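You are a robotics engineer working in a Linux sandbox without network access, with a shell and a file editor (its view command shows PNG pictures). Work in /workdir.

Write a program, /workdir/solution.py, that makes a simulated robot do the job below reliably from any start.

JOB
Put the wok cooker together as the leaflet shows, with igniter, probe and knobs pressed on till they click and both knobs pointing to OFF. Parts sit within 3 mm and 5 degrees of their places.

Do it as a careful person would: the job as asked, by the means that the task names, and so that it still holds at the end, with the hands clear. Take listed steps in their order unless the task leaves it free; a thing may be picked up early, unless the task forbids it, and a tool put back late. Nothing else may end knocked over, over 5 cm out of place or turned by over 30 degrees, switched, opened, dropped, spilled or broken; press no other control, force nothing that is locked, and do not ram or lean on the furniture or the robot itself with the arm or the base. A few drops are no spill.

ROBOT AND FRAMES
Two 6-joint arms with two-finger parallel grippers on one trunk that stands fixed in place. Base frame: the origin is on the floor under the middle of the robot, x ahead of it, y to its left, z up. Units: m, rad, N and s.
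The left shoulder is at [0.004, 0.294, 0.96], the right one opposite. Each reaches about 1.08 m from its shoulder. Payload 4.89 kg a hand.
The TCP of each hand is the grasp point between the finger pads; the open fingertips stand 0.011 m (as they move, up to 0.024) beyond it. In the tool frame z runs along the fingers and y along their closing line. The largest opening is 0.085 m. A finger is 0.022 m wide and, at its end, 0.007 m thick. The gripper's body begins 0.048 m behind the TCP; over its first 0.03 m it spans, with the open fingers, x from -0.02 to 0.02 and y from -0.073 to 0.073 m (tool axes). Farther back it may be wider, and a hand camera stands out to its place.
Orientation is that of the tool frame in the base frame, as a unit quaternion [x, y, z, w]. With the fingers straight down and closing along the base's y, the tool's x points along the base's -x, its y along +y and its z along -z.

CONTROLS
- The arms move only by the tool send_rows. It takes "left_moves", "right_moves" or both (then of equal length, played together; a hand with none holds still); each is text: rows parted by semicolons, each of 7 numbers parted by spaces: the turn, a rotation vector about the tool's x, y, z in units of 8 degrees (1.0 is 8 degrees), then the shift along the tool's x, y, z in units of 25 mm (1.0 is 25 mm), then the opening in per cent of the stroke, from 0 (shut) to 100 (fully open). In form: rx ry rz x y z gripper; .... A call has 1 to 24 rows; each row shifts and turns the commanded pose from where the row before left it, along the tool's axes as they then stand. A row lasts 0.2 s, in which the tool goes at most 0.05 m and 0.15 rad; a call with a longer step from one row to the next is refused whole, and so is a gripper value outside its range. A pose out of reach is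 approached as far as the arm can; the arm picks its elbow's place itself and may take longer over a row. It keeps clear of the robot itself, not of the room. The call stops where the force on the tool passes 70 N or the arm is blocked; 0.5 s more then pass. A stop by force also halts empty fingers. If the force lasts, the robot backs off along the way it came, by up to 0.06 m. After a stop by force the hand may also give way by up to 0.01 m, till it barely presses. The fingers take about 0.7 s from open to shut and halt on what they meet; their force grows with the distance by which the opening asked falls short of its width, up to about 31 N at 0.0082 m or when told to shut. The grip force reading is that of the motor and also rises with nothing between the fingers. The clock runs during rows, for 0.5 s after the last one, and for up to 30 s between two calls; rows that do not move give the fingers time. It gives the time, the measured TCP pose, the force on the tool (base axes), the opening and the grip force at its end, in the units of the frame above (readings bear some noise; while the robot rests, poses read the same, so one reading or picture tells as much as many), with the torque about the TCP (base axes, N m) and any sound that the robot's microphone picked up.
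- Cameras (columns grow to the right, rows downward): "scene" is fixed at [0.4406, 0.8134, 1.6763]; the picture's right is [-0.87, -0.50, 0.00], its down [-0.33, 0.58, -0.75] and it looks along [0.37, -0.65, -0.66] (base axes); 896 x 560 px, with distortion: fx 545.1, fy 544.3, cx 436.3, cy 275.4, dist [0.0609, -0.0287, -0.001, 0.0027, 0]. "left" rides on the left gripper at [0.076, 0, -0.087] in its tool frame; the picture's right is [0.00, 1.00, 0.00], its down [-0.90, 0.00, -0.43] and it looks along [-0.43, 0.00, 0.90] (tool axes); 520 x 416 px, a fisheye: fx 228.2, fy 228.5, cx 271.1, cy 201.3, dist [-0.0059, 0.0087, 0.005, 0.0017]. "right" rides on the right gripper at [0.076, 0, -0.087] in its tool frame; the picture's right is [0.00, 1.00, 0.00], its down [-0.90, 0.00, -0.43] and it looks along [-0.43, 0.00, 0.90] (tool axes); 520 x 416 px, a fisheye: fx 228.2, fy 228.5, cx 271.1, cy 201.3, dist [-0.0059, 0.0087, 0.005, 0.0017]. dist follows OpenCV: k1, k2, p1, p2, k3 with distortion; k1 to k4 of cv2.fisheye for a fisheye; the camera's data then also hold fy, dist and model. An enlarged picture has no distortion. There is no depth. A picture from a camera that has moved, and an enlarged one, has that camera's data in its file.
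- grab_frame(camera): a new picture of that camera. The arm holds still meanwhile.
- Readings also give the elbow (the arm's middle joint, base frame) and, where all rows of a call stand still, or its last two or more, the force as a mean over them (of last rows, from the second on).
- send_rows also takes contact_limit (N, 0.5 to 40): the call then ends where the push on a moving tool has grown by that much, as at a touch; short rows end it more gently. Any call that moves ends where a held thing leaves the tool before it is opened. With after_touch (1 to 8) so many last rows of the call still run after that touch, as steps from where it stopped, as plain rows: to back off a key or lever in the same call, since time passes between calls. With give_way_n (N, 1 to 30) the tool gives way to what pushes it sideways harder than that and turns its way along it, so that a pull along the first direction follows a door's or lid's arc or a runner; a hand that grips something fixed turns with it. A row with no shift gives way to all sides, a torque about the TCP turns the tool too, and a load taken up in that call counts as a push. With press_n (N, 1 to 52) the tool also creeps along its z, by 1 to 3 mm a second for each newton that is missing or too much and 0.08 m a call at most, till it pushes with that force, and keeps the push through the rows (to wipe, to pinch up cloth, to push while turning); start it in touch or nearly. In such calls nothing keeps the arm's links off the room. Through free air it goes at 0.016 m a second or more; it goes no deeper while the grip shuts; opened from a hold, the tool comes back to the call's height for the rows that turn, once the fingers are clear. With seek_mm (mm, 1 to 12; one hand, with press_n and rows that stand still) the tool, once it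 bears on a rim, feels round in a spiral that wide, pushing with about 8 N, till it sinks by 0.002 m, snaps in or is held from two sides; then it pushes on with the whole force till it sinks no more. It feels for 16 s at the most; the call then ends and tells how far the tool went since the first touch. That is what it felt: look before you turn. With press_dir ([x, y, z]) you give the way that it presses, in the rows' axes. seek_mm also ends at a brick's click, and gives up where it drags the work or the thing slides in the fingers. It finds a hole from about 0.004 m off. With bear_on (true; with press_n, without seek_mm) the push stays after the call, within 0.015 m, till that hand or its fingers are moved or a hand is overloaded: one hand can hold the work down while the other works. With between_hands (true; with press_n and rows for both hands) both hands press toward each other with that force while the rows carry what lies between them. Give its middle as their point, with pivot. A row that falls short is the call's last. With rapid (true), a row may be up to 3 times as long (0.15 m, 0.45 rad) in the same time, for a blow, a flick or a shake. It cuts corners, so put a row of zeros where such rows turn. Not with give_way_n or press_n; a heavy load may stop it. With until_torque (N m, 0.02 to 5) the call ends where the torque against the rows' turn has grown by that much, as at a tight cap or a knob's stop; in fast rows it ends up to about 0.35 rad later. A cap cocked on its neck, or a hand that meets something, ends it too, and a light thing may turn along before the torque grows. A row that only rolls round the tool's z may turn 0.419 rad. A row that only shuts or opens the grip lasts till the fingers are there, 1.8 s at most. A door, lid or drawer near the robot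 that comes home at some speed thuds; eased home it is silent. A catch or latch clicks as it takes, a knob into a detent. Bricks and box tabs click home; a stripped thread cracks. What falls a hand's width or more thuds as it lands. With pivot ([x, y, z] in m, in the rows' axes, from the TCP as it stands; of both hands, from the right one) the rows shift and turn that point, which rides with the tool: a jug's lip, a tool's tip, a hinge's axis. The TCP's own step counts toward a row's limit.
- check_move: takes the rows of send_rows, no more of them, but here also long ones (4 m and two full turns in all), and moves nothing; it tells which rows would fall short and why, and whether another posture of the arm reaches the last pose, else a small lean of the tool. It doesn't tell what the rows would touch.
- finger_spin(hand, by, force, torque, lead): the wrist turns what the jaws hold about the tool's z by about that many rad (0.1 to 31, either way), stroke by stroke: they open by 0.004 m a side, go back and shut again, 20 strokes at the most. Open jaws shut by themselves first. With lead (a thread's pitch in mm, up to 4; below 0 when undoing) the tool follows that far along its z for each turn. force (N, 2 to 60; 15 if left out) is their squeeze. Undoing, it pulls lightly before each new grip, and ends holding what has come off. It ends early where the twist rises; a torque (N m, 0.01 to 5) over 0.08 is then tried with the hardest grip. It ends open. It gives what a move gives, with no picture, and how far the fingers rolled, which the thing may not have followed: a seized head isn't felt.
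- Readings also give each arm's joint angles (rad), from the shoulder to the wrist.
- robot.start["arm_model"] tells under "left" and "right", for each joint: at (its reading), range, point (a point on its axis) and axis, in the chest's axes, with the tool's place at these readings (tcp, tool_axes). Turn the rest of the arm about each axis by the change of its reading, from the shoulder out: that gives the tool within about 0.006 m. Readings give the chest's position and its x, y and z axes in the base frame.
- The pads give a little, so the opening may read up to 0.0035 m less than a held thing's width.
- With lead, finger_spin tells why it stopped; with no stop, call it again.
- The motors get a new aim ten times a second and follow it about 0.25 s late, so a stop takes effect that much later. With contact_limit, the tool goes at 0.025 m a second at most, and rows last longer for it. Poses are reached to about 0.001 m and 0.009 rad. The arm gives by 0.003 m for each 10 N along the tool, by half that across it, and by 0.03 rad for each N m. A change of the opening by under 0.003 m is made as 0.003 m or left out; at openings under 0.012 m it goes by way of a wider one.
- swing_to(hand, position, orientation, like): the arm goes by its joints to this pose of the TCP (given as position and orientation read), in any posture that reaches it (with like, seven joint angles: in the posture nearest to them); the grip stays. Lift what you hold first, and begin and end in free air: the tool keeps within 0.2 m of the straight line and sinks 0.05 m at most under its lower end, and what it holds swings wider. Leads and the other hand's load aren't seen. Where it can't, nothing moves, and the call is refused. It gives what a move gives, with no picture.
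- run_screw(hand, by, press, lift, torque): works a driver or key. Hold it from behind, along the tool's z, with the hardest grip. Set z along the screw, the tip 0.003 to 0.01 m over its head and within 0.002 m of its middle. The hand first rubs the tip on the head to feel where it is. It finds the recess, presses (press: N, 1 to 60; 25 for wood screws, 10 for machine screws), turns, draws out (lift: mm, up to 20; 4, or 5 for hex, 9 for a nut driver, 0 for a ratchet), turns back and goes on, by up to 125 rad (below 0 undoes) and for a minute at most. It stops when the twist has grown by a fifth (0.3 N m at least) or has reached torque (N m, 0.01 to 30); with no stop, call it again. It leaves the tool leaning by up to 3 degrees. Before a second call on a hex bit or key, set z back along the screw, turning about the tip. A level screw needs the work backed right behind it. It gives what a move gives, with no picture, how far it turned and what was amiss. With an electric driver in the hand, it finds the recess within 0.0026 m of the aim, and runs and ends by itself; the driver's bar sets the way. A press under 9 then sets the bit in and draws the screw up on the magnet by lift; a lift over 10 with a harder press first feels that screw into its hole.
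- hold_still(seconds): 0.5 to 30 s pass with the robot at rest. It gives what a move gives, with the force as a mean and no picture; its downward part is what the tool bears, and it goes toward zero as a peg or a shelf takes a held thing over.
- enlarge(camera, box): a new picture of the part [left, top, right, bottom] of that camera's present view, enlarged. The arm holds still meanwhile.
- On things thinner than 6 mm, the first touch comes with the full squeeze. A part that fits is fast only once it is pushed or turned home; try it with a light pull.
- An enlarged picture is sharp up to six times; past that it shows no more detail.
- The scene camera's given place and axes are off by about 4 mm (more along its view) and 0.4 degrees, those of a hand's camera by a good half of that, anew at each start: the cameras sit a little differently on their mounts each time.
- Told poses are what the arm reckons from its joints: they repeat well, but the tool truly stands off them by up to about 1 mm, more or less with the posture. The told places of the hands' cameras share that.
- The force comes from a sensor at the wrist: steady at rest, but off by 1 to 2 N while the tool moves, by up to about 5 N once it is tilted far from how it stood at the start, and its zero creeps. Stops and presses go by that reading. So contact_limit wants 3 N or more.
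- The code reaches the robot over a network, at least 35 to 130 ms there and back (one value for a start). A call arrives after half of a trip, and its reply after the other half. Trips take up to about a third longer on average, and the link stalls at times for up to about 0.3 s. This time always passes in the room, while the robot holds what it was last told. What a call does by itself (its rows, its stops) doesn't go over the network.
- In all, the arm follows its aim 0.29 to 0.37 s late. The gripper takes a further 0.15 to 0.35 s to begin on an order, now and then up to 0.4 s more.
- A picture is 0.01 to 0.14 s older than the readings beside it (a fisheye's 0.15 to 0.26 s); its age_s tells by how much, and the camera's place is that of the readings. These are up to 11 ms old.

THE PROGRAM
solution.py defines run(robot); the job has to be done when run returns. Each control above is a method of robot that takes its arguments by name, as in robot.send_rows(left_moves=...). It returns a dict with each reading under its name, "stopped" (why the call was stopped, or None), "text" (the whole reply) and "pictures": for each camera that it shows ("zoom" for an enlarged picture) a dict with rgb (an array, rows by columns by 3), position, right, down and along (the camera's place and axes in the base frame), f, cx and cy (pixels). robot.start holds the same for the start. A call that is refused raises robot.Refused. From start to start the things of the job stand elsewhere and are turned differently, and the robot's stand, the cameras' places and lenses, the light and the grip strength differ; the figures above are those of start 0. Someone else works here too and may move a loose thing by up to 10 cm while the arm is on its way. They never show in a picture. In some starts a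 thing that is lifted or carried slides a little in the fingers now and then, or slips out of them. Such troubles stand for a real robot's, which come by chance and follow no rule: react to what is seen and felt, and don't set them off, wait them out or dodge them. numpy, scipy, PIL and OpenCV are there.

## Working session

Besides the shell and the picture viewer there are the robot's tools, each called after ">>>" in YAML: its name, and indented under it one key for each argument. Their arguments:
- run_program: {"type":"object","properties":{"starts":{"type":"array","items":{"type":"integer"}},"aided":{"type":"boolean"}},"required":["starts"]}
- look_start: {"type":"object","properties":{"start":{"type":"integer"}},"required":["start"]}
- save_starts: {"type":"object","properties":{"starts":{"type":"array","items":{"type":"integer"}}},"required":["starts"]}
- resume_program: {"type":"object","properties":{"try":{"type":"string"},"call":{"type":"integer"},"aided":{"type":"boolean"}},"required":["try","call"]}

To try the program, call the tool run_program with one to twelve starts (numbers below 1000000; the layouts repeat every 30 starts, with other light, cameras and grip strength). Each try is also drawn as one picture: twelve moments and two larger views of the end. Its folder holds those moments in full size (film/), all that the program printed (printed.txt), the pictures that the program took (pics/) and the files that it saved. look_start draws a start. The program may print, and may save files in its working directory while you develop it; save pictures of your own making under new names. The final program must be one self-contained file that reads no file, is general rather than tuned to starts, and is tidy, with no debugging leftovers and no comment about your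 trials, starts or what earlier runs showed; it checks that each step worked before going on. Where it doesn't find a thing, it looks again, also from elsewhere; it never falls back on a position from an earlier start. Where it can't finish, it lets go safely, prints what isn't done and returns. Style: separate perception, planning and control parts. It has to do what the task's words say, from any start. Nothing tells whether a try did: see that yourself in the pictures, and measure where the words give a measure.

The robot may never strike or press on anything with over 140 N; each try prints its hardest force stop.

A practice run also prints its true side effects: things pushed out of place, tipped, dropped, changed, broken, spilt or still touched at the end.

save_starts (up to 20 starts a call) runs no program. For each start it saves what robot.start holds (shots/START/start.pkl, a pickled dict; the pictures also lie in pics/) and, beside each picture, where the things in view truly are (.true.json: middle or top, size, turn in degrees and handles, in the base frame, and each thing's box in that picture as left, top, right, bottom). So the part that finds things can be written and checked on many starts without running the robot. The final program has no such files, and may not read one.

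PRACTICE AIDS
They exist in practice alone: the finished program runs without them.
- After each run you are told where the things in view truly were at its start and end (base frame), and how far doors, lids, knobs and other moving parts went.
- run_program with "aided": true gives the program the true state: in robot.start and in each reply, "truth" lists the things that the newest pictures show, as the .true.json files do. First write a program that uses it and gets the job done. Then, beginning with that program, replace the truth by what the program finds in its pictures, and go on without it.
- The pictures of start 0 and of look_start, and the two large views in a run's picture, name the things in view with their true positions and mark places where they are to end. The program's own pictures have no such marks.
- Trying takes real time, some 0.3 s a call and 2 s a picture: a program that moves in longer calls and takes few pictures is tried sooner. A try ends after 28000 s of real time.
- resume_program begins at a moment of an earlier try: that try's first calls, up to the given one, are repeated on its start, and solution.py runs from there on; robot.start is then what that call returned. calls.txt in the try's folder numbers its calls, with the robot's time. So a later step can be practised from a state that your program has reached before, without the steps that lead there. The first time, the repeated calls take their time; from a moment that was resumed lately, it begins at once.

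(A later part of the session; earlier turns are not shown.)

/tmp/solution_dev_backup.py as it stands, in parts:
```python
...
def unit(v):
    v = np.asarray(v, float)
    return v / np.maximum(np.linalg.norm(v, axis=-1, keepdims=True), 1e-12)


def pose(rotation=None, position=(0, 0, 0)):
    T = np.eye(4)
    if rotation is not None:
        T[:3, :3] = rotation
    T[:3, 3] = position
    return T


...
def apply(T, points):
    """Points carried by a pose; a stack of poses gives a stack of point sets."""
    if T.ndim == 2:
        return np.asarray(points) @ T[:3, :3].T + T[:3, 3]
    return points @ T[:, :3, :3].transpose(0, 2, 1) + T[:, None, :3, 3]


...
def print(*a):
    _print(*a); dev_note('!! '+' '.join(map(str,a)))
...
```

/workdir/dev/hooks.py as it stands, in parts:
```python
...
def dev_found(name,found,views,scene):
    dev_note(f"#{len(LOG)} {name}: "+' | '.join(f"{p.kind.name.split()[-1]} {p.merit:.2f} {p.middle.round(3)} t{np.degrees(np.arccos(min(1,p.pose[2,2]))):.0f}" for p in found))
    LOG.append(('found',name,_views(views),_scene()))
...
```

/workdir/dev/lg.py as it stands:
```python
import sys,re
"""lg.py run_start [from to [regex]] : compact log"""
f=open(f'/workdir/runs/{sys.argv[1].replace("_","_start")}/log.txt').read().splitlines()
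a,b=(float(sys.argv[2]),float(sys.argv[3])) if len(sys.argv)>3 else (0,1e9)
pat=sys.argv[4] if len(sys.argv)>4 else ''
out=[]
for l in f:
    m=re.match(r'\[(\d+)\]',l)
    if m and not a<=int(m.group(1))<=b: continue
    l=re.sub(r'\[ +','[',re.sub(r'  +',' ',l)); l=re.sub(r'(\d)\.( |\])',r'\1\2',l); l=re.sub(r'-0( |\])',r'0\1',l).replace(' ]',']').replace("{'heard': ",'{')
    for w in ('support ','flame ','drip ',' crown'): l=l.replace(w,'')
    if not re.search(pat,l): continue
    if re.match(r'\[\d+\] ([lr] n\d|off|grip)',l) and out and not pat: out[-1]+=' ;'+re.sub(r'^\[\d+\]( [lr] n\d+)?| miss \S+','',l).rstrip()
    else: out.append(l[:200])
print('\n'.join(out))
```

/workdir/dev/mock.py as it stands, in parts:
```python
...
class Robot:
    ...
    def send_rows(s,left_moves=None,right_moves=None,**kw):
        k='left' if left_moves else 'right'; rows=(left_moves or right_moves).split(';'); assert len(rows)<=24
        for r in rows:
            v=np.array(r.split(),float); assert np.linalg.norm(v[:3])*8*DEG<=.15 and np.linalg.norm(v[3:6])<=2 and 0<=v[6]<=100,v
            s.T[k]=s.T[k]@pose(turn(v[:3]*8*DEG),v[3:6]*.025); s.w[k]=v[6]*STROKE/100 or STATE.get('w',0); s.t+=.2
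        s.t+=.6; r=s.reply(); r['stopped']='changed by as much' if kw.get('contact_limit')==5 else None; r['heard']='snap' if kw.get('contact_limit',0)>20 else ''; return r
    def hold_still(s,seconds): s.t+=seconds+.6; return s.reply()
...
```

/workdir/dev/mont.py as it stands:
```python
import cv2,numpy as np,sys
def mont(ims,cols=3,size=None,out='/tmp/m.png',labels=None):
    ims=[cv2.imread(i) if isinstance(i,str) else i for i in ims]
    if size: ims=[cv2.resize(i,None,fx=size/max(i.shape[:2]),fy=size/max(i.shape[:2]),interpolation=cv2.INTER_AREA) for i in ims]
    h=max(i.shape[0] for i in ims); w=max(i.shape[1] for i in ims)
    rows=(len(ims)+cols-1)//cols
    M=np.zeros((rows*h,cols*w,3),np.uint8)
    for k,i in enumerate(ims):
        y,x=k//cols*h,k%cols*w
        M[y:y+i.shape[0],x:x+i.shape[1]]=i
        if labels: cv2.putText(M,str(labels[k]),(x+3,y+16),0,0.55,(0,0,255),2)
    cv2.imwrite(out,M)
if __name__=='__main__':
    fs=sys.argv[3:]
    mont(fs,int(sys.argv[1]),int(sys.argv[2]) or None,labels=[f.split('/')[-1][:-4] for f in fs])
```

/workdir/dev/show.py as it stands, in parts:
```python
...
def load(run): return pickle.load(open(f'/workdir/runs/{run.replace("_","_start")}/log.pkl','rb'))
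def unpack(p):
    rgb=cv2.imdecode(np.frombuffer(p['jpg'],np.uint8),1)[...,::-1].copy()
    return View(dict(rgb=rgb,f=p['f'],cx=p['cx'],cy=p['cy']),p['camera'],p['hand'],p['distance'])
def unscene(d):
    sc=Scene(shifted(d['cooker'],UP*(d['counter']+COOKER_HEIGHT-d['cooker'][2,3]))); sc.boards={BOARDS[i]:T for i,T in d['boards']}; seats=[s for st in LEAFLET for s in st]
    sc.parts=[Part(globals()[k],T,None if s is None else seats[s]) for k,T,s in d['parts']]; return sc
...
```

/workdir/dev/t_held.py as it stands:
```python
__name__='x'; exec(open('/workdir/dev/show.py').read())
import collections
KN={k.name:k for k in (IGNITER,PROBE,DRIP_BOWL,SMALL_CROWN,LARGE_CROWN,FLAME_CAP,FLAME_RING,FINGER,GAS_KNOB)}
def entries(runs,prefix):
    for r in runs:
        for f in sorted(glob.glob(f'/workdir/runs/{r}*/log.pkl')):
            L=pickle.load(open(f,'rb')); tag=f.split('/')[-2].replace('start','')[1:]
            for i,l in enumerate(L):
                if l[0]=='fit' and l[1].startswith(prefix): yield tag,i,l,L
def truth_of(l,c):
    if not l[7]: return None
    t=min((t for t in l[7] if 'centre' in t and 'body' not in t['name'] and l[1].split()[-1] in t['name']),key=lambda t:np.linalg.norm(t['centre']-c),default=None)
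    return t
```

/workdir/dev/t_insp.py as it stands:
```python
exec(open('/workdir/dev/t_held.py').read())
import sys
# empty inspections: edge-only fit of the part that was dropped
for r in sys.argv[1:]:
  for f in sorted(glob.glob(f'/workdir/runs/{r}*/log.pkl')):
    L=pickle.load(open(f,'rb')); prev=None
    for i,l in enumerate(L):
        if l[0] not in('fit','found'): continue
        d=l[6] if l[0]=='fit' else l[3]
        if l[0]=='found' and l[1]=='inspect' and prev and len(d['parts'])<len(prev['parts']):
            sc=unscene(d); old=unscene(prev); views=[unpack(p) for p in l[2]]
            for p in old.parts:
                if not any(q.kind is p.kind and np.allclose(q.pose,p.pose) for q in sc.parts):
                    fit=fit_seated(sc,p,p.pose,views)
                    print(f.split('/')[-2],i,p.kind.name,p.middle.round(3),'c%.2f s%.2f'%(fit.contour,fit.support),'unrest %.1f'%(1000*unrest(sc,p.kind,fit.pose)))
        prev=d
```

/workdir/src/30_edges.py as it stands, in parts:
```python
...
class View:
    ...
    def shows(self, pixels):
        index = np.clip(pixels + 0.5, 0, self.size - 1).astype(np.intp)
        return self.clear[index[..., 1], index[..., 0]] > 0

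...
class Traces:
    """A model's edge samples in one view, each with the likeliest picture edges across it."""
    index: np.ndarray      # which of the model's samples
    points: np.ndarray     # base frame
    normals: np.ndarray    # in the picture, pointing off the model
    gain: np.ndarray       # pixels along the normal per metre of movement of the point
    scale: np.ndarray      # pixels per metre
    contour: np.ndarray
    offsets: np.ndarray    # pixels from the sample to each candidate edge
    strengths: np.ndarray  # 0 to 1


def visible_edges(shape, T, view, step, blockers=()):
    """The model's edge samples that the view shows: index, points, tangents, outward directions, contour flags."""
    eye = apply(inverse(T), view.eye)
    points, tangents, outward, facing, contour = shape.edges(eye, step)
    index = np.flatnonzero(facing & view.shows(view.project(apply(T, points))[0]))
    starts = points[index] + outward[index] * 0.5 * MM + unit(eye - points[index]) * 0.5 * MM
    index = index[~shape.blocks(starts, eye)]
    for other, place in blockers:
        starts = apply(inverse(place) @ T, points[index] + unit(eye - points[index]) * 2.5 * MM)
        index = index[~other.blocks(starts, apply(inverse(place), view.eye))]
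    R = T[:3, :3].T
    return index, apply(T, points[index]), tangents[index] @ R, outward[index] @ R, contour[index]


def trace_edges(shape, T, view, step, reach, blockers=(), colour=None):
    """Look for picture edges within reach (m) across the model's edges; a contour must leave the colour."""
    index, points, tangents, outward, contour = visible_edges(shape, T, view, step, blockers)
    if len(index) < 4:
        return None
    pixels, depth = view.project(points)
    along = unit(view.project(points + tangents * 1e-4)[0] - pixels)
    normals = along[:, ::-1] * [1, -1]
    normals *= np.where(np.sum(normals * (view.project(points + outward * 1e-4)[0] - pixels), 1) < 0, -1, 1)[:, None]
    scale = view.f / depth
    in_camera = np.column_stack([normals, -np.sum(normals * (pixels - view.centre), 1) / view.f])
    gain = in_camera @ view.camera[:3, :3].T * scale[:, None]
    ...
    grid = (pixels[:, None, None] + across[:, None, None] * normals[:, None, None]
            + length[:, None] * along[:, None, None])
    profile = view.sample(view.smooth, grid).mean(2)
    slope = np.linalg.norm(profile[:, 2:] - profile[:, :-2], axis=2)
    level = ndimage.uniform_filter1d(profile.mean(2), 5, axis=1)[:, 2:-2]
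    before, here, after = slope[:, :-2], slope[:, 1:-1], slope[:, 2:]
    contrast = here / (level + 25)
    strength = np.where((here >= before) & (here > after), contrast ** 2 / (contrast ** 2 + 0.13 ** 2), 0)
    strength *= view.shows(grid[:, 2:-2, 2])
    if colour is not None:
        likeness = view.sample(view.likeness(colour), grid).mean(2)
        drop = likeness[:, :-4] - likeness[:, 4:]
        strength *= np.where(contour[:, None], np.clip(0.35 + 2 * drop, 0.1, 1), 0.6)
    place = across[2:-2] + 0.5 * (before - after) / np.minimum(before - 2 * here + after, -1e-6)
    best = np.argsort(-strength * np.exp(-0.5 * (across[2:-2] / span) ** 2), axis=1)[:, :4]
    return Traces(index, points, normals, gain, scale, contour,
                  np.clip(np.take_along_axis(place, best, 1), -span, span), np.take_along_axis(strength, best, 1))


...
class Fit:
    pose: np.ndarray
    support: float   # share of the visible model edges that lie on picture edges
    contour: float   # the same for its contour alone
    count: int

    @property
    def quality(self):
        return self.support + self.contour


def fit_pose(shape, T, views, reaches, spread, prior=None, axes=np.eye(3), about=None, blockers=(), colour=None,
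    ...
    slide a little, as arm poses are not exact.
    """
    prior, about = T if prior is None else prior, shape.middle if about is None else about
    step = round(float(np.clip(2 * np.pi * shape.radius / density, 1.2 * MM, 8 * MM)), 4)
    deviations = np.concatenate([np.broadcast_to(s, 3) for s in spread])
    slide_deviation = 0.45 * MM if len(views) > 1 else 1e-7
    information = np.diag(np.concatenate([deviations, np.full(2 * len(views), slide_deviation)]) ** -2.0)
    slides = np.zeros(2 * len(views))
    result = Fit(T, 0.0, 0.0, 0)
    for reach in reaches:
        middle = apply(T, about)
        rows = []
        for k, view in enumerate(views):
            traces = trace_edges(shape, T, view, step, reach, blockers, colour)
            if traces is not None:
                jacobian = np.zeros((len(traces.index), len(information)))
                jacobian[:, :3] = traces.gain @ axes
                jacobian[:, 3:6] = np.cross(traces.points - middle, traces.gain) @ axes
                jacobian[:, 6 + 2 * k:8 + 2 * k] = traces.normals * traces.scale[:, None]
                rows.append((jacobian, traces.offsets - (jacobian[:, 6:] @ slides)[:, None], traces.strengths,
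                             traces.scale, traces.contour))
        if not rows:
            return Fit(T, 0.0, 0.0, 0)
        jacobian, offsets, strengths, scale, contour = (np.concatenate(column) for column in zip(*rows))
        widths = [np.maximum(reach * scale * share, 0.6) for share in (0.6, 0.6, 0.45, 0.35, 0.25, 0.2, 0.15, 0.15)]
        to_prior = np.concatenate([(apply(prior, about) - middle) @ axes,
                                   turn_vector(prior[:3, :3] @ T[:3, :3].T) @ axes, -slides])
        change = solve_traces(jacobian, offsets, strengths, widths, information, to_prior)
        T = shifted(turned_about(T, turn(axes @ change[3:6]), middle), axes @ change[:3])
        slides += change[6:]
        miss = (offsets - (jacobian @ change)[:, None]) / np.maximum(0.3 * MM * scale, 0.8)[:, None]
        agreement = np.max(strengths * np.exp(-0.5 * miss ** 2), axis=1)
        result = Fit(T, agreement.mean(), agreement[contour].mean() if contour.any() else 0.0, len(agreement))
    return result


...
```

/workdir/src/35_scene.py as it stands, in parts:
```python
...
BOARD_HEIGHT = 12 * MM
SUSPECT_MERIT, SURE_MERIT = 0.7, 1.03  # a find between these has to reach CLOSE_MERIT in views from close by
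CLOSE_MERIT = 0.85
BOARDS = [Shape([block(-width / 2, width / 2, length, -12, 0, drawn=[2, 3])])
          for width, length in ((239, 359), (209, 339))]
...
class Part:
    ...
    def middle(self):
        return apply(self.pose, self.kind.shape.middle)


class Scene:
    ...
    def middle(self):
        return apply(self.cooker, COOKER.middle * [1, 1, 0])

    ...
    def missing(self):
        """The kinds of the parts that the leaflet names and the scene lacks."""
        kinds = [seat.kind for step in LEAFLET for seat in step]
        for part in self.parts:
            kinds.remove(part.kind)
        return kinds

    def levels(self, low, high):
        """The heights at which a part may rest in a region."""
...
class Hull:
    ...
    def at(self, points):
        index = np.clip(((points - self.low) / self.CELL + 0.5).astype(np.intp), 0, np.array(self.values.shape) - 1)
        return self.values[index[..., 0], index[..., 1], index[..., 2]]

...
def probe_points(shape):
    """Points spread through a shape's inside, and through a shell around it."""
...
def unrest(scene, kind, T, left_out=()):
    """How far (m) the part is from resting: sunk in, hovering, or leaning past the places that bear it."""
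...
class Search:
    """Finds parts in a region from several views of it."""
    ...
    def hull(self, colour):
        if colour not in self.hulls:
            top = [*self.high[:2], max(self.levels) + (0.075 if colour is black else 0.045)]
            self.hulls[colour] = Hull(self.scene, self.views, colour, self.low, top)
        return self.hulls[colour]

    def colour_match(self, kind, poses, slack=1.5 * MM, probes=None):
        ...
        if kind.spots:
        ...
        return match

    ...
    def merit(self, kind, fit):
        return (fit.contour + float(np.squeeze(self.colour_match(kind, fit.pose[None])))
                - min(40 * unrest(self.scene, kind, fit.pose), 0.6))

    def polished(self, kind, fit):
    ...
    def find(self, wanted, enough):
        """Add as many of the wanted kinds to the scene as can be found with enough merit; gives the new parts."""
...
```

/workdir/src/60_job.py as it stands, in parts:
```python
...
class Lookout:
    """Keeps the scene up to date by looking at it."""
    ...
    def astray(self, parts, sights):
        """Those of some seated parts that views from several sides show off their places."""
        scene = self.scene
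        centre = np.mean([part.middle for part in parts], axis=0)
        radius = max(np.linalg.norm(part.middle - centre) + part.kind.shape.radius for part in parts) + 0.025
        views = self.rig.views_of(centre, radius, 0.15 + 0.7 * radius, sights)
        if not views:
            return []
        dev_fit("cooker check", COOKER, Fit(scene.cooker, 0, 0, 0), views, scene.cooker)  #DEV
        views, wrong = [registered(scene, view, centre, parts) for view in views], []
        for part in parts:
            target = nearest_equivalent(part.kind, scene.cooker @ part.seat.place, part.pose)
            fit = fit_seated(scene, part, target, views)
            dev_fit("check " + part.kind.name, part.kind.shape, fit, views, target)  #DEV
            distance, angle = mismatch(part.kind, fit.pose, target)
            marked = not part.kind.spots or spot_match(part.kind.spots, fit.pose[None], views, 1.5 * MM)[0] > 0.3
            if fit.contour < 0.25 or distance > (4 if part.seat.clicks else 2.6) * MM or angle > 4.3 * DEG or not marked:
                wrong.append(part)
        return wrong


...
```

>>> resume_program:
  try: "017_start1051"
  call: 41
  aided: true

```text
start 1051: the program ran to its end; ended at 92 s after 21 calls; force stops 0; side effects: wok igniter on the floor; wok probe is still touched; picture: runs/019_start1051/film.png
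truly, at the start (base frame, m): wok cooker body middle [0.715, 0.135, 0.945], turned -90.0 degrees; drip bowl middle [0.669, 0.544, 0.92], turned -155.0 degrees; large grey crown middle [0.671, 0.342, 0.922], turned 102.0 degrees; small brass crown middle [0.504, 0.289, 0.918], turned -161.0 degrees; black flame ring middle [0.644, -0.092, 0.918], turned -87.0 degrees; black flame cap middle [0.501, -0.028, 0.92], turned -49.0 degrees; wok support finger middle [0.678, -0.205, 0.944], turned 23.0 degrees; wok support finger middle [0.645, -0.293, 0.944], turned -87.0 degrees; wok support finger middle [0.566, -0.306, 0.944], turned -62.0 degrees; wok support finger middle [0.724, -0.312, 0.944], turned 110.0 degrees; white igniter middle [0.508, 0.544, 0.919], turned 98.0 degrees; copper flame probe middle [0.542, 0.386, 0.919], turned -133.0 degrees; black gas knob middle [0.505, -0.335, 0.92], turned 12.0 degrees; black gas knob middle [0.533, -0.122, 0.924], turned -87.0 degrees; small drying board middle [0.613, -0.192, 0.906], turned -87.0 degrees
truly, at the end (base frame, m): wok cooker body middle [0.715, 0.135, 0.945], turned -90.0 degrees; drip bowl middle [0.669, 0.544, 0.92], turned -155.0 degrees; large grey crown middle [0.671, 0.342, 0.922], turned 102.0 degrees; small brass crown middle [0.504, 0.289, 0.918], turned -161.0 degrees; black flame ring middle [0.644, -0.092, 0.918], turned -87.0 degrees; black flame cap middle [0.501, -0.028, 0.92], turned -49.0 degrees; wok support finger middle [0.678, -0.205, 0.944], turned 23.0 degrees; wok support finger middle [0.645, -0.293, 0.944], turned -87.0 degrees; wok support finger middle [0.566, -0.306, 0.944], turned -62.0 degrees; wok support finger middle [0.724, -0.312, 0.944], turned 110.0 degrees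; copper flame probe middle [0.543, 0.385, 0.951], turned 147.0 degrees; black gas knob middle [0.505, -0.335, 0.92], turned 12.0 degrees; black gas knob middle [0.533, -0.122, 0.924], turned -87.0 degrees; large drying board middle [0.63, 0.464, 0.906], turned -88.0 degrees; cooker leaflet middle [0.975, 0.42, 1.033], turned -90.0 degrees
truly, parts that move: left pan cupboard door turns from 0 (shut) to 94 (open) degrees: 0 at the start, 0 to 0 on the way, 0 at the end
start [('white igniter', [0.508, 0.544, 0.919]), ('copper flame probe', [0.542, 0.386, 0.919]), ('large drying board', [0.63, 0.464, 0.906])]
None [-0.6, -0.8, 0.8]
held still [('white igniter', [0.508, 0.544, 0.919]), ('copper flame probe', [0.542, 0.386, 0.919]), ('large drying board', [0.63, 0.464, 0.906])]
None [-0.5, -0.9, 0.6]
shut [('white igniter', [0.478, 0.551, 0.907]), ('copper flame probe', [0.543, 0.385, 0.919]), ('large drying board', [0.63, 0.464, 0.906])]
thud [-0.3, -0.8, 0.9]
still [('copper flame probe', [0.543, 0.385, 0.919]), ('large drying board', [0.63, 0.464, 0.906])]
None [-0.6, -1.0, 0.9]
still [('copper flame probe', [0.543, 0.385, 0.919]), ('large drying board', [0.63, 0.464, 0.906])]
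None [-0.5, -0.8, 1.0]
still [('copper flame probe', [0.543, 0.385, 0.919]), ('large drying board', [0.63, 0.464, 0.906])]
None [-0.5, -1.0, 0.9]
still [('copper flame probe', [0.543, 0.385, 0.919]), ('large drying board', [0.63, 0.464, 0.906])]
None [0.5499, 0.3953, 0.9704]
lifted [('copper flame probe', [0.543, 0.385, 0.951]), ('large drying board', [0.63, 0.464, 0.906])]
None
still [('copper flame probe', [0.543, 0.385, 0.951]), ('large drying board', [0.63, 0.464, 0.906])]
None
still [('copper flame probe', [0.543, 0.385, 0.951]), ('large drying board', [0.63, 0.464, 0.906])]
None
still [('copper flame probe', [0.543, 0.385, 0.951]), ('large drying board', [0.63, 0.464, 0.906])]
```

```bash
cd /workdir; cat > solution.py <<'EOF'
def run(robot):
    def tell(tag):
        r = robot.grab_frame(camera="scene")
        print(tag, [(t["name"][:5], t["centre"]) for t in r["truth"] if "igniter" in t["name"] or "probe" in t["name"]])
    for o in (28, 24, 20, 16, 12, 0):
        r = robot.send_rows(left_moves="0 0 0 0 0 0 %d" % o); print(o, r.get("heard"), r["left_force"], r["left_opening"], r["left_grip_force"]); tell("shut")
    r = robot.hold_still(seconds=2); print(r.get("heard")); tell("still")
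EOF
```

```text
(no output)
```

>>> resume_program:
  try: "017_start1051"
  call: 41
  aided: true

```text
start 1051: the program ran to its end; ended at 84 s after 14 calls; force stops 0; side effects: wok probe is still touched; picture: runs/020_start1051/film.png
truly, at the start (base frame, m): wok cooker body middle [0.715, 0.135, 0.945], turned -90.0 degrees; drip bowl middle [0.669, 0.544, 0.92], turned -155.0 degrees; large grey crown middle [0.671, 0.342, 0.922], turned 102.0 degrees; small brass crown middle [0.504, 0.289, 0.918], turned -161.0 degrees; black flame ring middle [0.644, -0.092, 0.918], turned -87.0 degrees; black flame cap middle [0.501, -0.028, 0.92], turned -49.0 degrees; wok support finger middle [0.678, -0.205, 0.944], turned 23.0 degrees; wok support finger middle [0.645, -0.293, 0.944], turned -87.0 degrees; wok support finger middle [0.566, -0.306, 0.944], turned -62.0 degrees; wok support finger middle [0.724, -0.312, 0.944], turned 110.0 degrees; white igniter middle [0.508, 0.544, 0.919], turned 98.0 degrees; copper flame probe middle [0.542, 0.386, 0.919], turned -133.0 degrees; black gas knob middle [0.505, -0.335, 0.92], turned 12.0 degrees; black gas knob middle [0.533, -0.122, 0.924], turned -87.0 degrees; small drying board middle [0.613, -0.192, 0.906], turned -87.0 degrees
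truly, at the end (base frame, m): wok cooker body middle [0.715, 0.135, 0.945], turned -90.0 degrees; drip bowl middle [0.669, 0.544, 0.92], turned -155.0 degrees; large grey crown middle [0.671, 0.342, 0.922], turned 102.0 degrees; small brass crown middle [0.504, 0.289, 0.918], turned -161.0 degrees; black flame ring middle [0.644, -0.092, 0.918], turned -87.0 degrees; black flame cap middle [0.501, -0.028, 0.92], turned -49.0 degrees; wok support finger middle [0.678, -0.205, 0.944], turned 23.0 degrees; wok support finger middle [0.645, -0.293, 0.944], turned -87.0 degrees; wok support finger middle [0.566, -0.306, 0.944], turned -62.0 degrees; wok support finger middle [0.724, -0.312, 0.944], turned 110.0 degrees; white igniter middle [0.485, 0.547, 0.907], turned -9.0 degrees; copper flame probe middle [0.543, 0.385, 0.919], turned -40.0 degrees; black gas knob middle [0.505, -0.335, 0.92], turned 12.0 degrees; black gas knob middle [0.533, -0.122, 0.924], turned -87.0 degrees; large drying board middle [0.63, 0.464, 0.906], turned -88.0 degrees; cooker leaflet middle [0.975, 0.42, 1.033], turned -90.0 degrees
28 None [-0.7, -0.7, 0.9] 0.0239 0.0
shut [('white', [0.508, 0.544, 0.919]), ('coppe', [0.542, 0.386, 0.919])]
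24 None [-0.7, -0.8, 0.9] 0.02 0.0
shut [('white', [0.508, 0.544, 0.919]), ('coppe', [0.542, 0.386, 0.919])]
20 None [-0.6, -0.9, 0.5] 0.0173 0.1
shut [('white', [0.508, 0.544, 0.919]), ('coppe', [0.542, 0.386, 0.919])]
16 None [-0.7, -0.7, 0.4] 0.014 2.3
shut [('white', [0.485, 0.547, 0.907]), ('coppe', [0.543, 0.385, 0.919])]
12 None [-0.6, -0.7, 0.8] 0.014 18.3
shut [('white', [0.485, 0.547, 0.907]), ('coppe', [0.543, 0.385, 0.919])]
0 None [-0.6, -0.6, 0.9] 0.014 33.4
shut [('white', [0.485, 0.547, 0.907]), ('coppe', [0.543, 0.385, 0.919])]
None
still [('white', [0.485, 0.547, 0.907]), ('coppe', [0.543, 0.385, 0.919])]
```

```bash
cd /workdir; cp /tmp/solution_dev_backup.py solution.py; grep -m2 "==" runs/008_start1/log.txt runs/009_start1/log.txt | cut -c1-150; cat > /tmp/b.py <<'EOF'
import json,glob,numpy as np
for s in range(30):
    th={}
    for f in glob.glob(f'/workdir/shots/{s}/pics/*.true.json'):
        for t in json.load(open(f))['things']: th[t['name']]=t
    b=th.get('large drying board')
    if s==0: print(b, th.get('white igniter'))
    out=[]
    for n in ('white igniter','copper flame probe'):
        if n in th and b:
            a=np.radians(b['turn']); R=np.array([[np.cos(a),np.sin(a)],[-np.sin(a),np.cos(a)]])
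            l=R@(np.array(th[n]['centre'])-b['centre'])[:2]
            out.append((n[:5],(1000*(np.array([.1795,.1195])-abs(l))).round().tolist(),th[n]['centre'][2]))
    print(s,out)
EOF
python3 /tmp/b.py
```

```text
runs/008_start1/log.txt:[65] == flame probe left cost 1.1 tilt 45/45 gap 7 grip 15
runs/008_start1/log.txt:[108] == flame probe left cost 0.1 tilt 2/0 gap 7 grip 18
runs/009_start1/log.txt:[65] == flame probe left cost 0.9 tilt 45/45 gap 7 grip 15
runs/009_start1/log.txt:[94] == igniter left cost 1.1 tilt 46/45 gap 7 grip 15
None {'name': 'white igniter', 'centre': [0.808, 0.333, 0.919], 'size': [0.014, 0.014, 0.028], 'yaw': 148.0, 'tilt': 90, 'foot_top_z': [0.912, 0.926]}
0 []Traceback (most recent call last):
  File "/tmp/b.py", line 11, in <module>
    a=np.radians(b['turn']); R=np.array([[np.cos(a),np.sin(a)],[-np.sin(a),np.cos(a)]])
                 ~^^^^^^^^
KeyError: 'turn'
```

```bash
cd /workdir; time python3 dev/t_insp.py 014 015 017 2>&1 | tail -70
```

```text
014_start11 92 grey crown [0.767 0.408 0.921] c0.04 s0.03 unrest 0.0
014_start18 31 igniter [0.752 0.211 0.919] c0.00 s0.00 unrest 0.0
015_start24 20 igniter [0.934 0.273 0.905] c0.27 s0.20 unrest 0.0
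017_start1051 47 igniter [0.508 0.544 0.919] c0.14 s0.12 unrest 1.0
017_start1337 13 support finger [0.63  0.051 0.934] c0.24 s0.19 unrest 0.0
017_start1337 37 support finger [0.671 0.022 0.944] c0.65 s0.59 unrest 0.0
017_start1337 51 support finger [0.818 0.009 0.908] c0.19 s0.18 unrest 0.4
017_start1337 74 support finger [0.632 0.05  0.937] c0.18 s0.16 unrest 4.6
017_start1337 82 support finger [ 0.721 -0.123  0.932] c0.24 s0.21 unrest 0.0
017_start1337 95 support finger [0.615 0.322 0.936] c0.21 s0.20 unrest 2.3
017_start1337 117 support finger [0.671 0.022 0.943] c0.64 s0.58 unrest 0.0
017_start1337 149 support finger [0.639 0.05  0.938] c0.14 s0.14 unrest 0.0
017_start1337 157 support finger [ 0.726 -0.093  0.924] c0.24 s0.22 unrest 0.0
017_start1337 166 support finger [0.633 0.318 0.937] c0.23 s0.20 unrest 1.7
017_start1337 174 support finger [0.779 0.34  0.908] c0.31 s0.28 unrest 0.0
017_start1337 200 support finger [0.671 0.022 0.944] c0.64 s0.57 unrest 0.0
017_start1337 232 support finger [0.631 0.05  0.937] c0.19 s0.17 unrest 1.4
017_start1337 240 support finger [ 0.72  -0.11   0.934] c0.28 s0.24 unrest 0.1
017_start1337 249 support finger [0.635 0.318 0.939] c0.23 s0.19 unrest 2.1
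real	0m20.789s
user	0m20.189s
sys	0m0.578s
```

```bash
cd /workdir; sed -i "s/b\['turn'\]/b['yaw']/" /tmp/b.py; python3 /tmp/b.py | cut -c1-150; cat > dev/t_knob.py <<'EOF'
exec(open('/workdir/dev/t_held.py').read())
for tag,i,l,L in entries(sys.argv[1:],'check knob'):
    if not l[7]: continue
    c=apply(l[3],KNOB.middle); t=truth_of(l,c); b=[t for t in l[7] if 'body' in t['name']][0]
    yaw=lambda T: np.degrees(np.arctan2(T[1,0],T[0,0]))
    w=lambda a:(a+180)%360-180
    print(tag,i,'true rel %.0f'%w(t['yaw']-b['yaw']),'fit rel %.1f'%w(yaw(l[3])-yaw(l[4])),'cooker err %.1f'%((yaw(l[6]['cooker'])-b['yaw']+45)%90-45),'tilt',t['tilt'])
EOF
python3 dev/t_knob.py 014 015 017 | awk '{printf "%s %s | ", $1, $5"/"$8"/"$11; if (NR%6==0) print ""}'
```

```text
None {'name': 'white igniter', 'centre': [0.808, 0.333, 0.919], 'size': [0.014, 0.014, 0.028], 'yaw': 148.0, 'tilt': 90, 'foot_top_z': [0.912, 0.926]}
0 []
1 [('white', [95.0, 0.0], 0.919), ('coppe', [105.0, 29.0], 0.919)]
2 [('white', [16.0, -32.0], 0.907), ('coppe', [94.0, -2.0], 0.919)]
3 []
4 []
5 [('white', [136.0, 73.0], 0.919), ('coppe', [168.0, -28.0], 0.907)]
6 []
7 []
8 []
9 []
10 []
11 []
12 []
13 []
14 []
15 []
16 []
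17 []
18 []
19 []
20 []
21 []
22 [('white', [24.0, 64.0], 0.919), ('coppe', [-15.0, -18.0], 0.907)]
23 []
24 [('white', [110.0, -22.0], 0.907), ('coppe', [66.0, 80.0], 0.919)]
25 [('white', [151.0, 5.0], 0.919), ('coppe', [34.0, 3.0], 0.919)]
26 [('white', [149.0, 80.0], 0.919), ('coppe', [91.0, 47.0], 0.919)]
27 []
28 [('white', [9.0, 46.0], 0.919), ('coppe', [75.0, 89.0], 0.919)]
29 [('white', [70.0, 73.0], 0.919), ('coppe', [85.0, 40.0], 0.919)]
14_10 -1/0.1/0.0 | 14_10 0/-0.7/0.0 | 14_11 -2/-1.0/-0.0 | 14_11 -1/0.6/-0.0 | 14_12 0/-0.4/0.5 | 14_12 0/0.0/0.5 | 
14_15 0/-0.2/-0.0 | 14_15 -1/0.0/-0.0 | 14_16 0/0.1/-0.0 | 14_16 0/-0.2/-0.0 | 14_18 0/0.7/-0.0 | 14_18 -1/-0.9/-0.0 | 
14_20 0/0.2/-0.0 | 14_20 0/-1.0/-0.0 | 14_6 0/0.0/-0.0 | 14_6 0/0.1/-0.0 | 15_21 0/-0.4/0.1 | 15_21 -1/-1.6/0.1 | 
15_22 0/-0.4/0.0 | 15_22 -1/-1.3/0.0 | 15_23 -1/-0.7/0.2 | 15_23 0/-0.6/0.2 | 15_24 -1/0.3/0.0 | 15_24 -1/-1.4/0.0 | 
15_25 0/1.0/0.0 | 15_25 0/-1.1/0.0 | 15_26 0/0.3/0.0 | 15_26 0/0.6/0.0 | 15_28 0/0.5/0.1 | 15_28 0/-0.3/0.1 | 
15_29 0/-1.0/-0.1 | 15_29 0/0.6/-0.1 | 17_1020 -1/-0.9/-0.2 | 17_1020 0/-0.8/-0.2 | 17_1084 0/0.4/0.0 | 17_1084 -1/-1.3/0.0 | 
17_1116 0/-1.1/0.0 | 17_1116 0/-0.5/0.0 | 17_1147 -1/-0.2/-0.9 | 17_1147 -1/0.8/-0.9 | 17_1178 0/0.1/0.3 | 17_1178 0/-0.8/0.3 | 
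17_1209 -1/-0.4/0.1 | 17_1209 0/-0.8/0.1 | 17_1241 -4/-3.6/-0.2 | 17_1241 -1/0.6/-0.2 | 17_1273 -1/-0.2/0.1 | 17_1273 1/0.0/0.1 | 
17_1304 0/-1.3/-0.0 | 17_1304 -1/-1.0/-0.0 | 17_1369 -1/-1.3/-0.1 | 17_1369 0/-0.1/-0.1 | 
```

```bash
cd /workdir; python3 dev/lg.py 017_1241 0 2000 '.' | cut -c1-200 | tail -42; echo; python3 dev/lg.py 017_1147 0 2000 'assembly|==|seek|!!|press' | cut -c1-200
```

```text
[555] off press [0 0 7] z3.9
[556] l n1 miss 4.9 F[0 0 9] w13.9 
[556] off press [0 0 9] z3.8
[556] l n1 miss 6.6 F[0 0 12] w13.9 
[556] off press [0 0 12] z3.7
[558] l n1 miss 8.2 F[0 0 15] w13.9 
[558] off press [0 0 15] z3.5
[558] l n1 miss 9.2 F[1 0 18] w13.9 {'snap'}
[558] off press [1 0 17] z2.7
[563] == knob left cost 0.5 tilt 24/24 gap 7 grip 7
[569] #263 pick knob: c0.56 s0.52 n304 mv[2.3 1.3 -0.5] tn[0.1 0.1 1.1] | [-1.6 -0.4 1.5] t0
[576] grip 13.7 reads 13.9
[583] #269 held knob: c0.79 s0.70 n208 mv[2.8 0 -1.1] tn[-0.5 1.4 0.4] | [-2.3 -0.6 2.9] t0
[583] #270 assembly: c0.66 s0.72 n56 mv[-0.7 -1.1 0.7] tn[0 0 0] | [-0.5 -1.2 1.3] t0
[588] l n17 9 miss 14.9 F[4 -1 -1] w13.9 touch 
[588] off [1.2 0.3 9.8]
[607] l n5 seek miss 10.6 F[8 -3 1] w13.9 
[607] off [2 0.9 0.4]
[608] l n2 miss 3.6 F[6 -3 5] w13.9 
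[608] off press [6 -3 5] z3.4
[610] l n2 miss 5.5 F[4 -2 8] w13.9 
[610] off press [4 -1 8] z3.3
[611] l n1 miss 7.3 F[1 0 11] w13.9 
[611] off press [0 0 11] z3.2
[612] l n1 miss 8.9 F[0 0 14] w13.9 
[612] off press [0 1 14] z3.1
[612] l n1 miss 10.5 F[-1 -1 16] w13.9 
[612] off press [-1 -1 16] z3.0
[614] l n1 miss 11.5 F[0 0 18] w13.9 {'snap'}
[614] off press [0 1 18] z2.3
[624] #285 cooker check: c0.00 s0.00 n0 mv[0 0 0] tn[0 0 0] | [-1.2 -2.3 2.1] t0
[624] #286 check knob: c0.58 s0.53 n664 mv[1 -0.1 -1.3] tn[-0.5 2.1 -3.6] | [-2.1 -1.8 3.5] t0
[624] #287 check knob: c0.59 s0.55 n671 mv[0.6 0.3 -0.7] tn[-0.8 -1.1 0.6] | [-1.7 -2.2 2.9] t0
[632] #290 cooker check: c0.00 s0.00 n0 mv[0 0 0] tn[0 0 0] | [-1.2 -2.3 2.1] t0
[632] #291 check cap: c0.77 s0.74 n316 mv[1.4 0.6 -0.1] tn[0.3 -0.3 0] | [-0.8 -2.1 2.3] t0
[632] #292 check ring: c0.50 s0.54 n712 mv[0.2 0.3 0.1] tn[-0.2 0.2 0] | [-0.6 -1.8 2.6] t0
[639] #295 cooker check: c0.00 s0.00 n0 mv[0 0 0] tn[0 0 0] | [-1.2 -2.3 2.1] t0
[639] #296 check finger: c0.64 s0.65 n450 mv[-0.2 -0.4 -0.5] tn[0.1 0.3 -0.1] | [-0.1 -1.4 2.7] t0
[639] #297 check finger: c0.68 s0.60 n450 mv[0.7 -0.5 -0.2] tn[0 0.2 -0.7] | [-0.9 -0.8 2.5] t0
[639] #298 check finger: c0.64 s0.62 n416 mv[0.8 -1.3 0] tn[-0.6 -0.4 0] | [-1.5 -1.8 2.2] t0
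[639] #299 check finger: c0.70 s0.65 n497 mv[0.2 0.5 0.3] tn[0.2 0.1 -0.6] | [-1.1 -2.1 1.9] t0
[646] !! The cooker is assembled.

[80] == igniter left cost 1.1 tilt 45/45 gap 7 grip 14
[98] #36 assembly: c0.38 s0.40 n607 mv[-0.2 -1.1 1] tn[-0.1 0 -0.1] | [0 0.5 -0.4] t0
[121] l n5 seek miss 10.4 F[-16 2 5] w14.1 
[122] off press [-11 4 14] z3.5
[124] off press [-6 2 17] z2.5
[128] == probe >> left cost 3.8 tilt 25/65 gap 3 grip 10
[162] == probe left cost 0.0 tilt 0/0 gap 7 grip 19
[177] #69 assembly: c0.45 s0.45 n626 mv[-3.6 2.1 0.6] tn[0 0 0.4] | [0.4 -0.8 0.1] t0
[185] l n5 seek miss 6.5 F[1 -1 1] w13.5 sank 
[186] off press [-1 0 8] z6.0
[187] off press [-1 0 11] z5.8
[188] off press [-1 0 12] z5.3
[189] off press [0 0 8] z1.8
[199] == bowl left cost 0.4 tilt 0/0 gap 7 grip 0
[216] #93 assembly: c0.62 s0.53 n919 mv[-3.9 1.1 0.1] tn[0 0 0.2] | [0.7 0.2 0.5] t0
[232] == grey left cost 0.0 tilt 0/0 gap 7 grip 0
[248] #110 assembly: c0.36 s0.38 n831 mv[-3.4 2 0.6] tn[0.2 -0.1 0.2] | [0.2 -0.7 0] t0
[258] == brass left cost 0.1 tilt 0/0 gap 7 grip 0
[273] #123 assembly: c0.52 s0.49 n711 mv[-2.9 2.3 0.3] tn[0.1 -0.3 0.3] | [-0.3 -1 0.3] t0
[289] == ring left cost 0.1 tilt 0/0 gap 7 grip 1
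[306] #141 assembly: c0.50 s0.49 n873 mv[-3.2 3.2 0.1] tn[0.1 -0.2 -0.9] | [0 -1.7 0.6] t0
[314] == cap left cost 0.8 tilt 12/12 gap 7 grip 25
[328] #154 assembly: c0.43 s0.41 n909 mv[-2.4 2.3 -0.3] tn[0.1 -0.1 0.1] | [-0.8 -1 0.9] t0
[355] == finger left cost 0.6 tilt 12/13 gap 7 grip 14
[384] #179 assembly: c0.48 s0.45 n69 mv[-2.5 2 -0.1] tn[0 0 0.1] | [-0.7 -0.7 0.8] t0
[392] == finger left cost 0.5 tilt 13/13 gap 7 grip 14
[413] #193 assembly: c0.85 s0.66 n45 mv[-1.3 -0.5 0] tn[0 0 0] | [-1.9 1.8 0.6] t0
[423] l n5 seek miss 10.1 F[0 0 -1] w12.0 sank 
[426] == finger right cost 0.1 tilt 13/13 gap 7 grip 10
[445] #208 assembly: c0.27 s0.38 n291 mv[-0.2 -2.4 0.5] tn[0 -0.2 -0.2] | [-3 3.7 0.2] t0
[455] r n5 seek miss 9.1 F[0 1 -2] w12.0 sank 
[458] == finger >> right cost 2.3 tilt 35/12 gap 7 grip 10
[484] == finger left cost 0.0 tilt 0/0 gap 7 grip 12
[505] #235 assembly: c0.30 s0.44 n149 mv[-2.8 -0.8 -0.2] tn[0 0 -0.4] | [-0.4 2.2 0.9] t0
[515] l n5 seek miss 7.4 F[0 0 1] w12.0 sank 
[524] == knob left cost 0.0 tilt 2/0 gap 7 grip 0
[542] #256 assembly: c0.48 s0.47 n71 mv[-3.5 -0.2 -0.1] tn[-0.1 0 -0.2] | [0.3 1.5 0.8] t0
[550] off press [0 0 9] z3.6
[551] off press [0 0 12] z3.6
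[552] off press [-1 1 16] z3.5
[553] off press [0 0 18] z2.7
[558] == knob left cost 0.1 tilt 0/0 gap 7 grip 0
[574] #274 assembly: c0.46 s0.56 n39 mv[-2.9 0.8 0] tn[0 0 0.1] | [-0.3 0.5 0.7] t0
[582] off press [-2 0 9] z3.6
[583] off press [-2 0 11] z3.5
[584] off press [0 0 15] z3.4
[585] off press [0 0 16] z2.6
[616] !! The cooker is assembled.
```

```bash
cd /workdir; cp -r src /workdir/dev/src_017; python3 - <<'EOF'
import re
def sub(f,a,b,n=1):
    s=open('src/'+f).read(); assert s.count(a)==n,(f,a,s.count(a)); open('src/'+f,'w').write(s.replace(a,b))
# outline evidence
sub('30_edges.py','''    strengths: np.ndarray  # 0 to 1
''','''    strengths: np.ndarray  # 0 to 1
    plain: np.ndarray      # the strengths with no regard to colour
''')
sub('30_edges.py','''    strength *= view.shows(grid[:, 2:-2, 2])
    if colour is not None:''','''    plain = strength = strength * view.shows(grid[:, 2:-2, 2])
    if colour is not None:''')
sub('30_edges.py','''        strength *= np.where(contour[:, None], np.clip(0.35 + 2 * drop, 0.1, 1), 0.6)''',
 '''        strength = plain * np.where(contour[:, None], np.clip(0.35 + 2 * drop, 0.1, 1), 0.6)''')
sub('30_edges.py','''    return Traces(index, points, normals, gain, scale, contour,
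                  np.clip(np.take_along_axis(place, best, 1), -span, span), np.take_along_axis(strength, best, 1))''',
'''    return Traces(points, normals, gain, scale, contour,
                  *(np.take_along_axis(values, best, 1) for values in (place.clip(-span, span), strength, plain)))''')
sub('30_edges.py','''    index: np.ndarray      # which of the model's samples
''','')
sub('30_edges.py','len(traces.index)','len(traces.points)')
sub('30_edges.py','''    support: float   # share of the visible model edges that lie on picture edges
    contour: float   # the same for its contour alone
    count: int
''','''    support: float = 0.0  # share of the visible model edges that lie on picture edges
    contour: float = 0.0  # the same for its contour alone
    outline: float = 0.0  # the same again, with no regard to colour
    count: int = 0  #DEV
''')
sub('30_edges.py','    result = Fit(T, 0.0, 0.0, 0)\n','')
sub('30_edges.py','return Fit(T, 0.0, 0.0, 0)','return Fit(T)')
sub('30_edges.py','''traces.strengths,
                             traces.scale, traces.contour))''','''traces.strengths,
                             traces.plain, traces.scale, traces.contour))''')
sub('30_edges.py','jacobian, offsets, strengths, scale, contour = (','jacobian, offsets, strengths, plain, scale, contour = (')
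sub('30_edges.py','''        miss = (offsets - (jacobian @ change)[:, None]) / np.maximum(0.3 * MM * scale, 0.8)[:, None]
        agreement = np.max(strengths * np.exp(-0.5 * miss ** 2), axis=1)
        result = Fit(T, agreement.mean(), agreement[contour].mean() if contour.any() else 0.0, len(agreement))
    return result
''','''    miss = (offsets - (jacobian @ change)[:, None]) / np.maximum(0.3 * MM * scale, 0.8)[:, None]
    agreements = np.max([strengths, plain] * np.exp(-0.5 * miss ** 2), axis=2)
    return Fit(T, agreements[0].mean(), *agreements[:, contour].sum(1) / max(contour.sum(), 1), len(contour))  #DEV
    return Fit(T, agreements[0].mean(), *agreements[:, contour].sum(1) / max(contour.sum(), 1))
''')
sub('30_edges.py','''    """The model's edge samples that the view shows: index, points, tangents, outward directions, contour flags."""''','''    """The model's edge samples that the view shows: points, tangents, outward directions, contour flags."""''')
sub('30_edges.py','return index, apply(T, points[index])','return apply(T, points[index])')
sub('30_edges.py','''    index, points, tangents, outward, contour = visible_edges(shape, T, view, step, blockers)
    if len(index) < 4:''','''    points, tangents, outward, contour = visible_edges(shape, T, view, step, blockers)
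    if len(points) < 4:''')
EOF
grep -n "visible_edges" -r src dev/*.py | head; cat dev/env.py; cat dev/build.py
```

```text
src/30_edges.py:106:def visible_edges(shape, T, view, step, blockers=()):
src/30_edges.py:122:    points, tangents, outward, contour = visible_edges(shape, T, view, step, blockers)
dev/dims.py:9:    i,P,t,o,c=visible_edges(shape,T,view,step)
dev/env.py:10:    i,P,t,o,c=visible_edges(shape,T,view,step)
dev/t_diag.py:33:            for q in v.project(visible_edges(kind.shape,f.pose,v,.003)[1])[0]: cv2.circle(im,tuple(int(x) for x in A@[*q,1]),1,(0,0,255),-1)
"""load all src files + helpers for offline work"""
import sys,pickle,glob,time,json; sys.path.insert(0,'/workdir/dev')
from mont import mont
for _f in sorted(glob.glob('/workdir/src/*.py')): exec(compile(open(_f).read(),_f,'exec'))
np.set_printoptions(linewidth=200,suppress=True)
def campose(p):
    R=np.stack([p['right'],p['down'],p['along']],1); u,_,v=np.linalg.svd(R); return pose(u@v,p['position'])
def overlay(shape,T,view,step=0.0015,col=(0,0,255),im=None):
    if im is None: im=np.ascontiguousarray(view.rgb[...,::-1])
    i,P,t,o,c=visible_edges(shape,T,view,step)
    for u in view.project(P)[0]: cv2.circle(im,(int(u[0]*16),int(u[1]*16)),10,col,-1,cv2.LINE_AA,4)
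    return im
gam=lambda a,g=0.65:np.uint8(255*(a/255.)**g)
SURVEY=(4,5,6,7,10,11,13,14,17,20,25,27)
def survey(s):
    L=pickle.load(open(f'/workdir/runs/007_start{s}/log.pkl','rb'))
    mount={L[i]['side']:calibrate_mount(L[i]['pic'],inverse(L[i]['T'])@campose(L[i]['pic'])) for i in (1,10)}
    told={L[i]['side']:inverse(L[i]['T'])@campose(L[i]['pic']) for i in (1,10)}
    V=[]
    for l in L:
        tool=campose(l['pic'])@inverse(told[l['side']])
        V.append(View(l['pic'],tool@mount[l['side']],(tool,STROKE),0.4))
    seen={}
    for l in L:
        for t in l.get('truth') or []:
            if 'centre' in t: seen[(t['name'],tuple(t['centre']))]=t
    return V,list(seen.values())
import sys,glob
final='final' in sys.argv
src=''.join(open(f).read() for f in sorted(glob.glob('/workdir/src/*.py')))
if final: src=''.join(l for l in src.splitlines(True) if '#DEV' not in l)
else:
    src+='\n\n'+open('/workdir/dev/hooks.py').read()
    for extra in sys.argv[1:]: src+='\n\n'+(open(extra).read() if extra.endswith('.py') else extra)+'\n'
compile(src,'solution.py','exec'); open('/workdir/solution.py','w').write(src); print('built',len(src.splitlines()))
```

```bash
cd /workdir; sed -i 's/i,P,t,o,c=visible_edges/P,t,o,c=visible_edges/' dev/env.py; python3 - <<'EOF'
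def sub(f,a,b,n=1):
    s=open('src/'+f).read(); assert s.count(a)==n,(f,a,s.count(a)); open('src/'+f,'w').write(s.replace(a,b))
sub('35_scene.py','''        return (fit.contour + float(np.squeeze(self.colour_match(kind, fit.pose[None])))
                - min(40 * unrest(self.scene, kind, fit.pose), 0.6))
''','''        """How well the views bear a fit out. On ground of its own colour its outline counts, but leaves a doubt."""
        merit = fit.contour + float(np.squeeze(self.colour_match(kind, fit.pose[None])))
        if kind.colour:
            filled = self.hull(kind.colour).at(apply(fit.pose, probe_points(kind.shape)[0])).mean()
            merit = max(merit, min(fit.outline + 0.4 * filled, 0.95 * SURE_MERIT))
        return merit - min(40 * unrest(self.scene, kind, fit.pose), 0.6)
''')
sub('60_job.py','Fit(scene.cooker, 0, 0, 0)','Fit(scene.cooker)')
EOF
cat > dev/t_refind.py <<'EOF'
"""re-run logged searches; print what differs from the log"""
exec(open('/workdir/dev/t_held.py').read())
names=sys.argv[1].split(',')
for r in sys.argv[2:]:
  for f in sorted(glob.glob(f'/workdir/runs/{r.replace("_","_start")}{"" if "_" in r else "*"}/log.pkl')):
    L=pickle.load(open(f,'rb')); prev=None; tag=f.split('/')[-2].replace('start','')
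    for i,l in enumerate(L):
        if l[0] not in('fit','found'): continue
        d=l[6] if l[0]=='fit' else l[3]
        if l[0]=='found' and l[1] in names:
            sc=unscene(d); old=unscene(prev); views=[unpack(p) for p in l[2]]
            same=lambda p,S:any(q.kind is p.kind and np.allclose(q.pose,p.pose) for q in S.parts)
            new=[p for p in sc.parts if not same(p,old)]; gone=[p for p in old.parts if not same(p,sc)]
            sc.parts=[p for p in sc.parts if p not in new]; t0=time.time()
            if l[1] in('left','right'):
                sign=1 if l[1]=='left' else -1
                c=sc.middle+np.array([(-0.28,0.1*sign,0),(0.2,0.62*sign,0)]); b=[s for s in sc.boards if s not in old.boards]
                if not b: continue
                wanted=[k for k in dict.fromkeys(Lookout.BOARD_LOADS[BOARDS.index(b[0])]) for _ in range(sc.missing().count(k))]
                got=Search(sc,views,c.min(0),c.max(0),(sc.counter,sc.counter+BOARD_HEIGHT)).find(wanted,SUSPECT_MERIT)
            elif l[1]=='inspect':
                if not gone: prev=d; continue
                p=gone[0]; m=p.middle; R=p.kind.shape.radius+.035
                got=Search(sc,views,m-R,m+R,sc.levels(m-R,m+R),[p]).find([p.kind],CLOSE_MERIT)
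            else:
                A=sum(np.eye(3)-np.outer(v.camera[:3,2],v.camera[:3,2]) for v in views)
                R=.26 if len(views)>3 else .14
                rays=[unit(v.camera[:3,:3]@[*((v.size/2-v.centre)/v.f),1]) for v in views]
                m=np.linalg.solve(sum(np.eye(3)-np.outer(u,u) for u in rays),sum((np.eye(3)-np.outer(u,u))@v.eye for u,v in zip(rays,views)))
                got=Search(sc,views,m-1.1*R,m+1.1*R,sc.levels(m-1.1*R,m+1.1*R)).find(sc.missing(),SUSPECT_MERIT)
            near=lambda p,Q:any(q.kind is p.kind and np.linalg.norm(q.middle-p.middle)<.008 for q in Q)
            s=lambda p:f"{p.kind.name.split()[-1]} {p.merit:.2f} {p.middle.round(3)}"
            print(tag,i,l[1],'%.0fs'%(time.time()-t0),'min %.2f'%min([p.merit for p in got],default=0),'NEW',[s(p) for p in got if not near(p,new)],'LOST',[s(p) for p in new if not near(p,got)],flush=True)
        prev=d
EOF
export OMP_NUM_THREADS=1; (python3 dev/t_refind.py left,right,inspect 017 015 > /tmp/r1.txt 2>&1 &) ; (python3 dev/t_refind.py left,right,inspect 014 013 016 > /tmp/r2.txt 2>&1 &); sleep 5; echo
```

```text
(no output)
```

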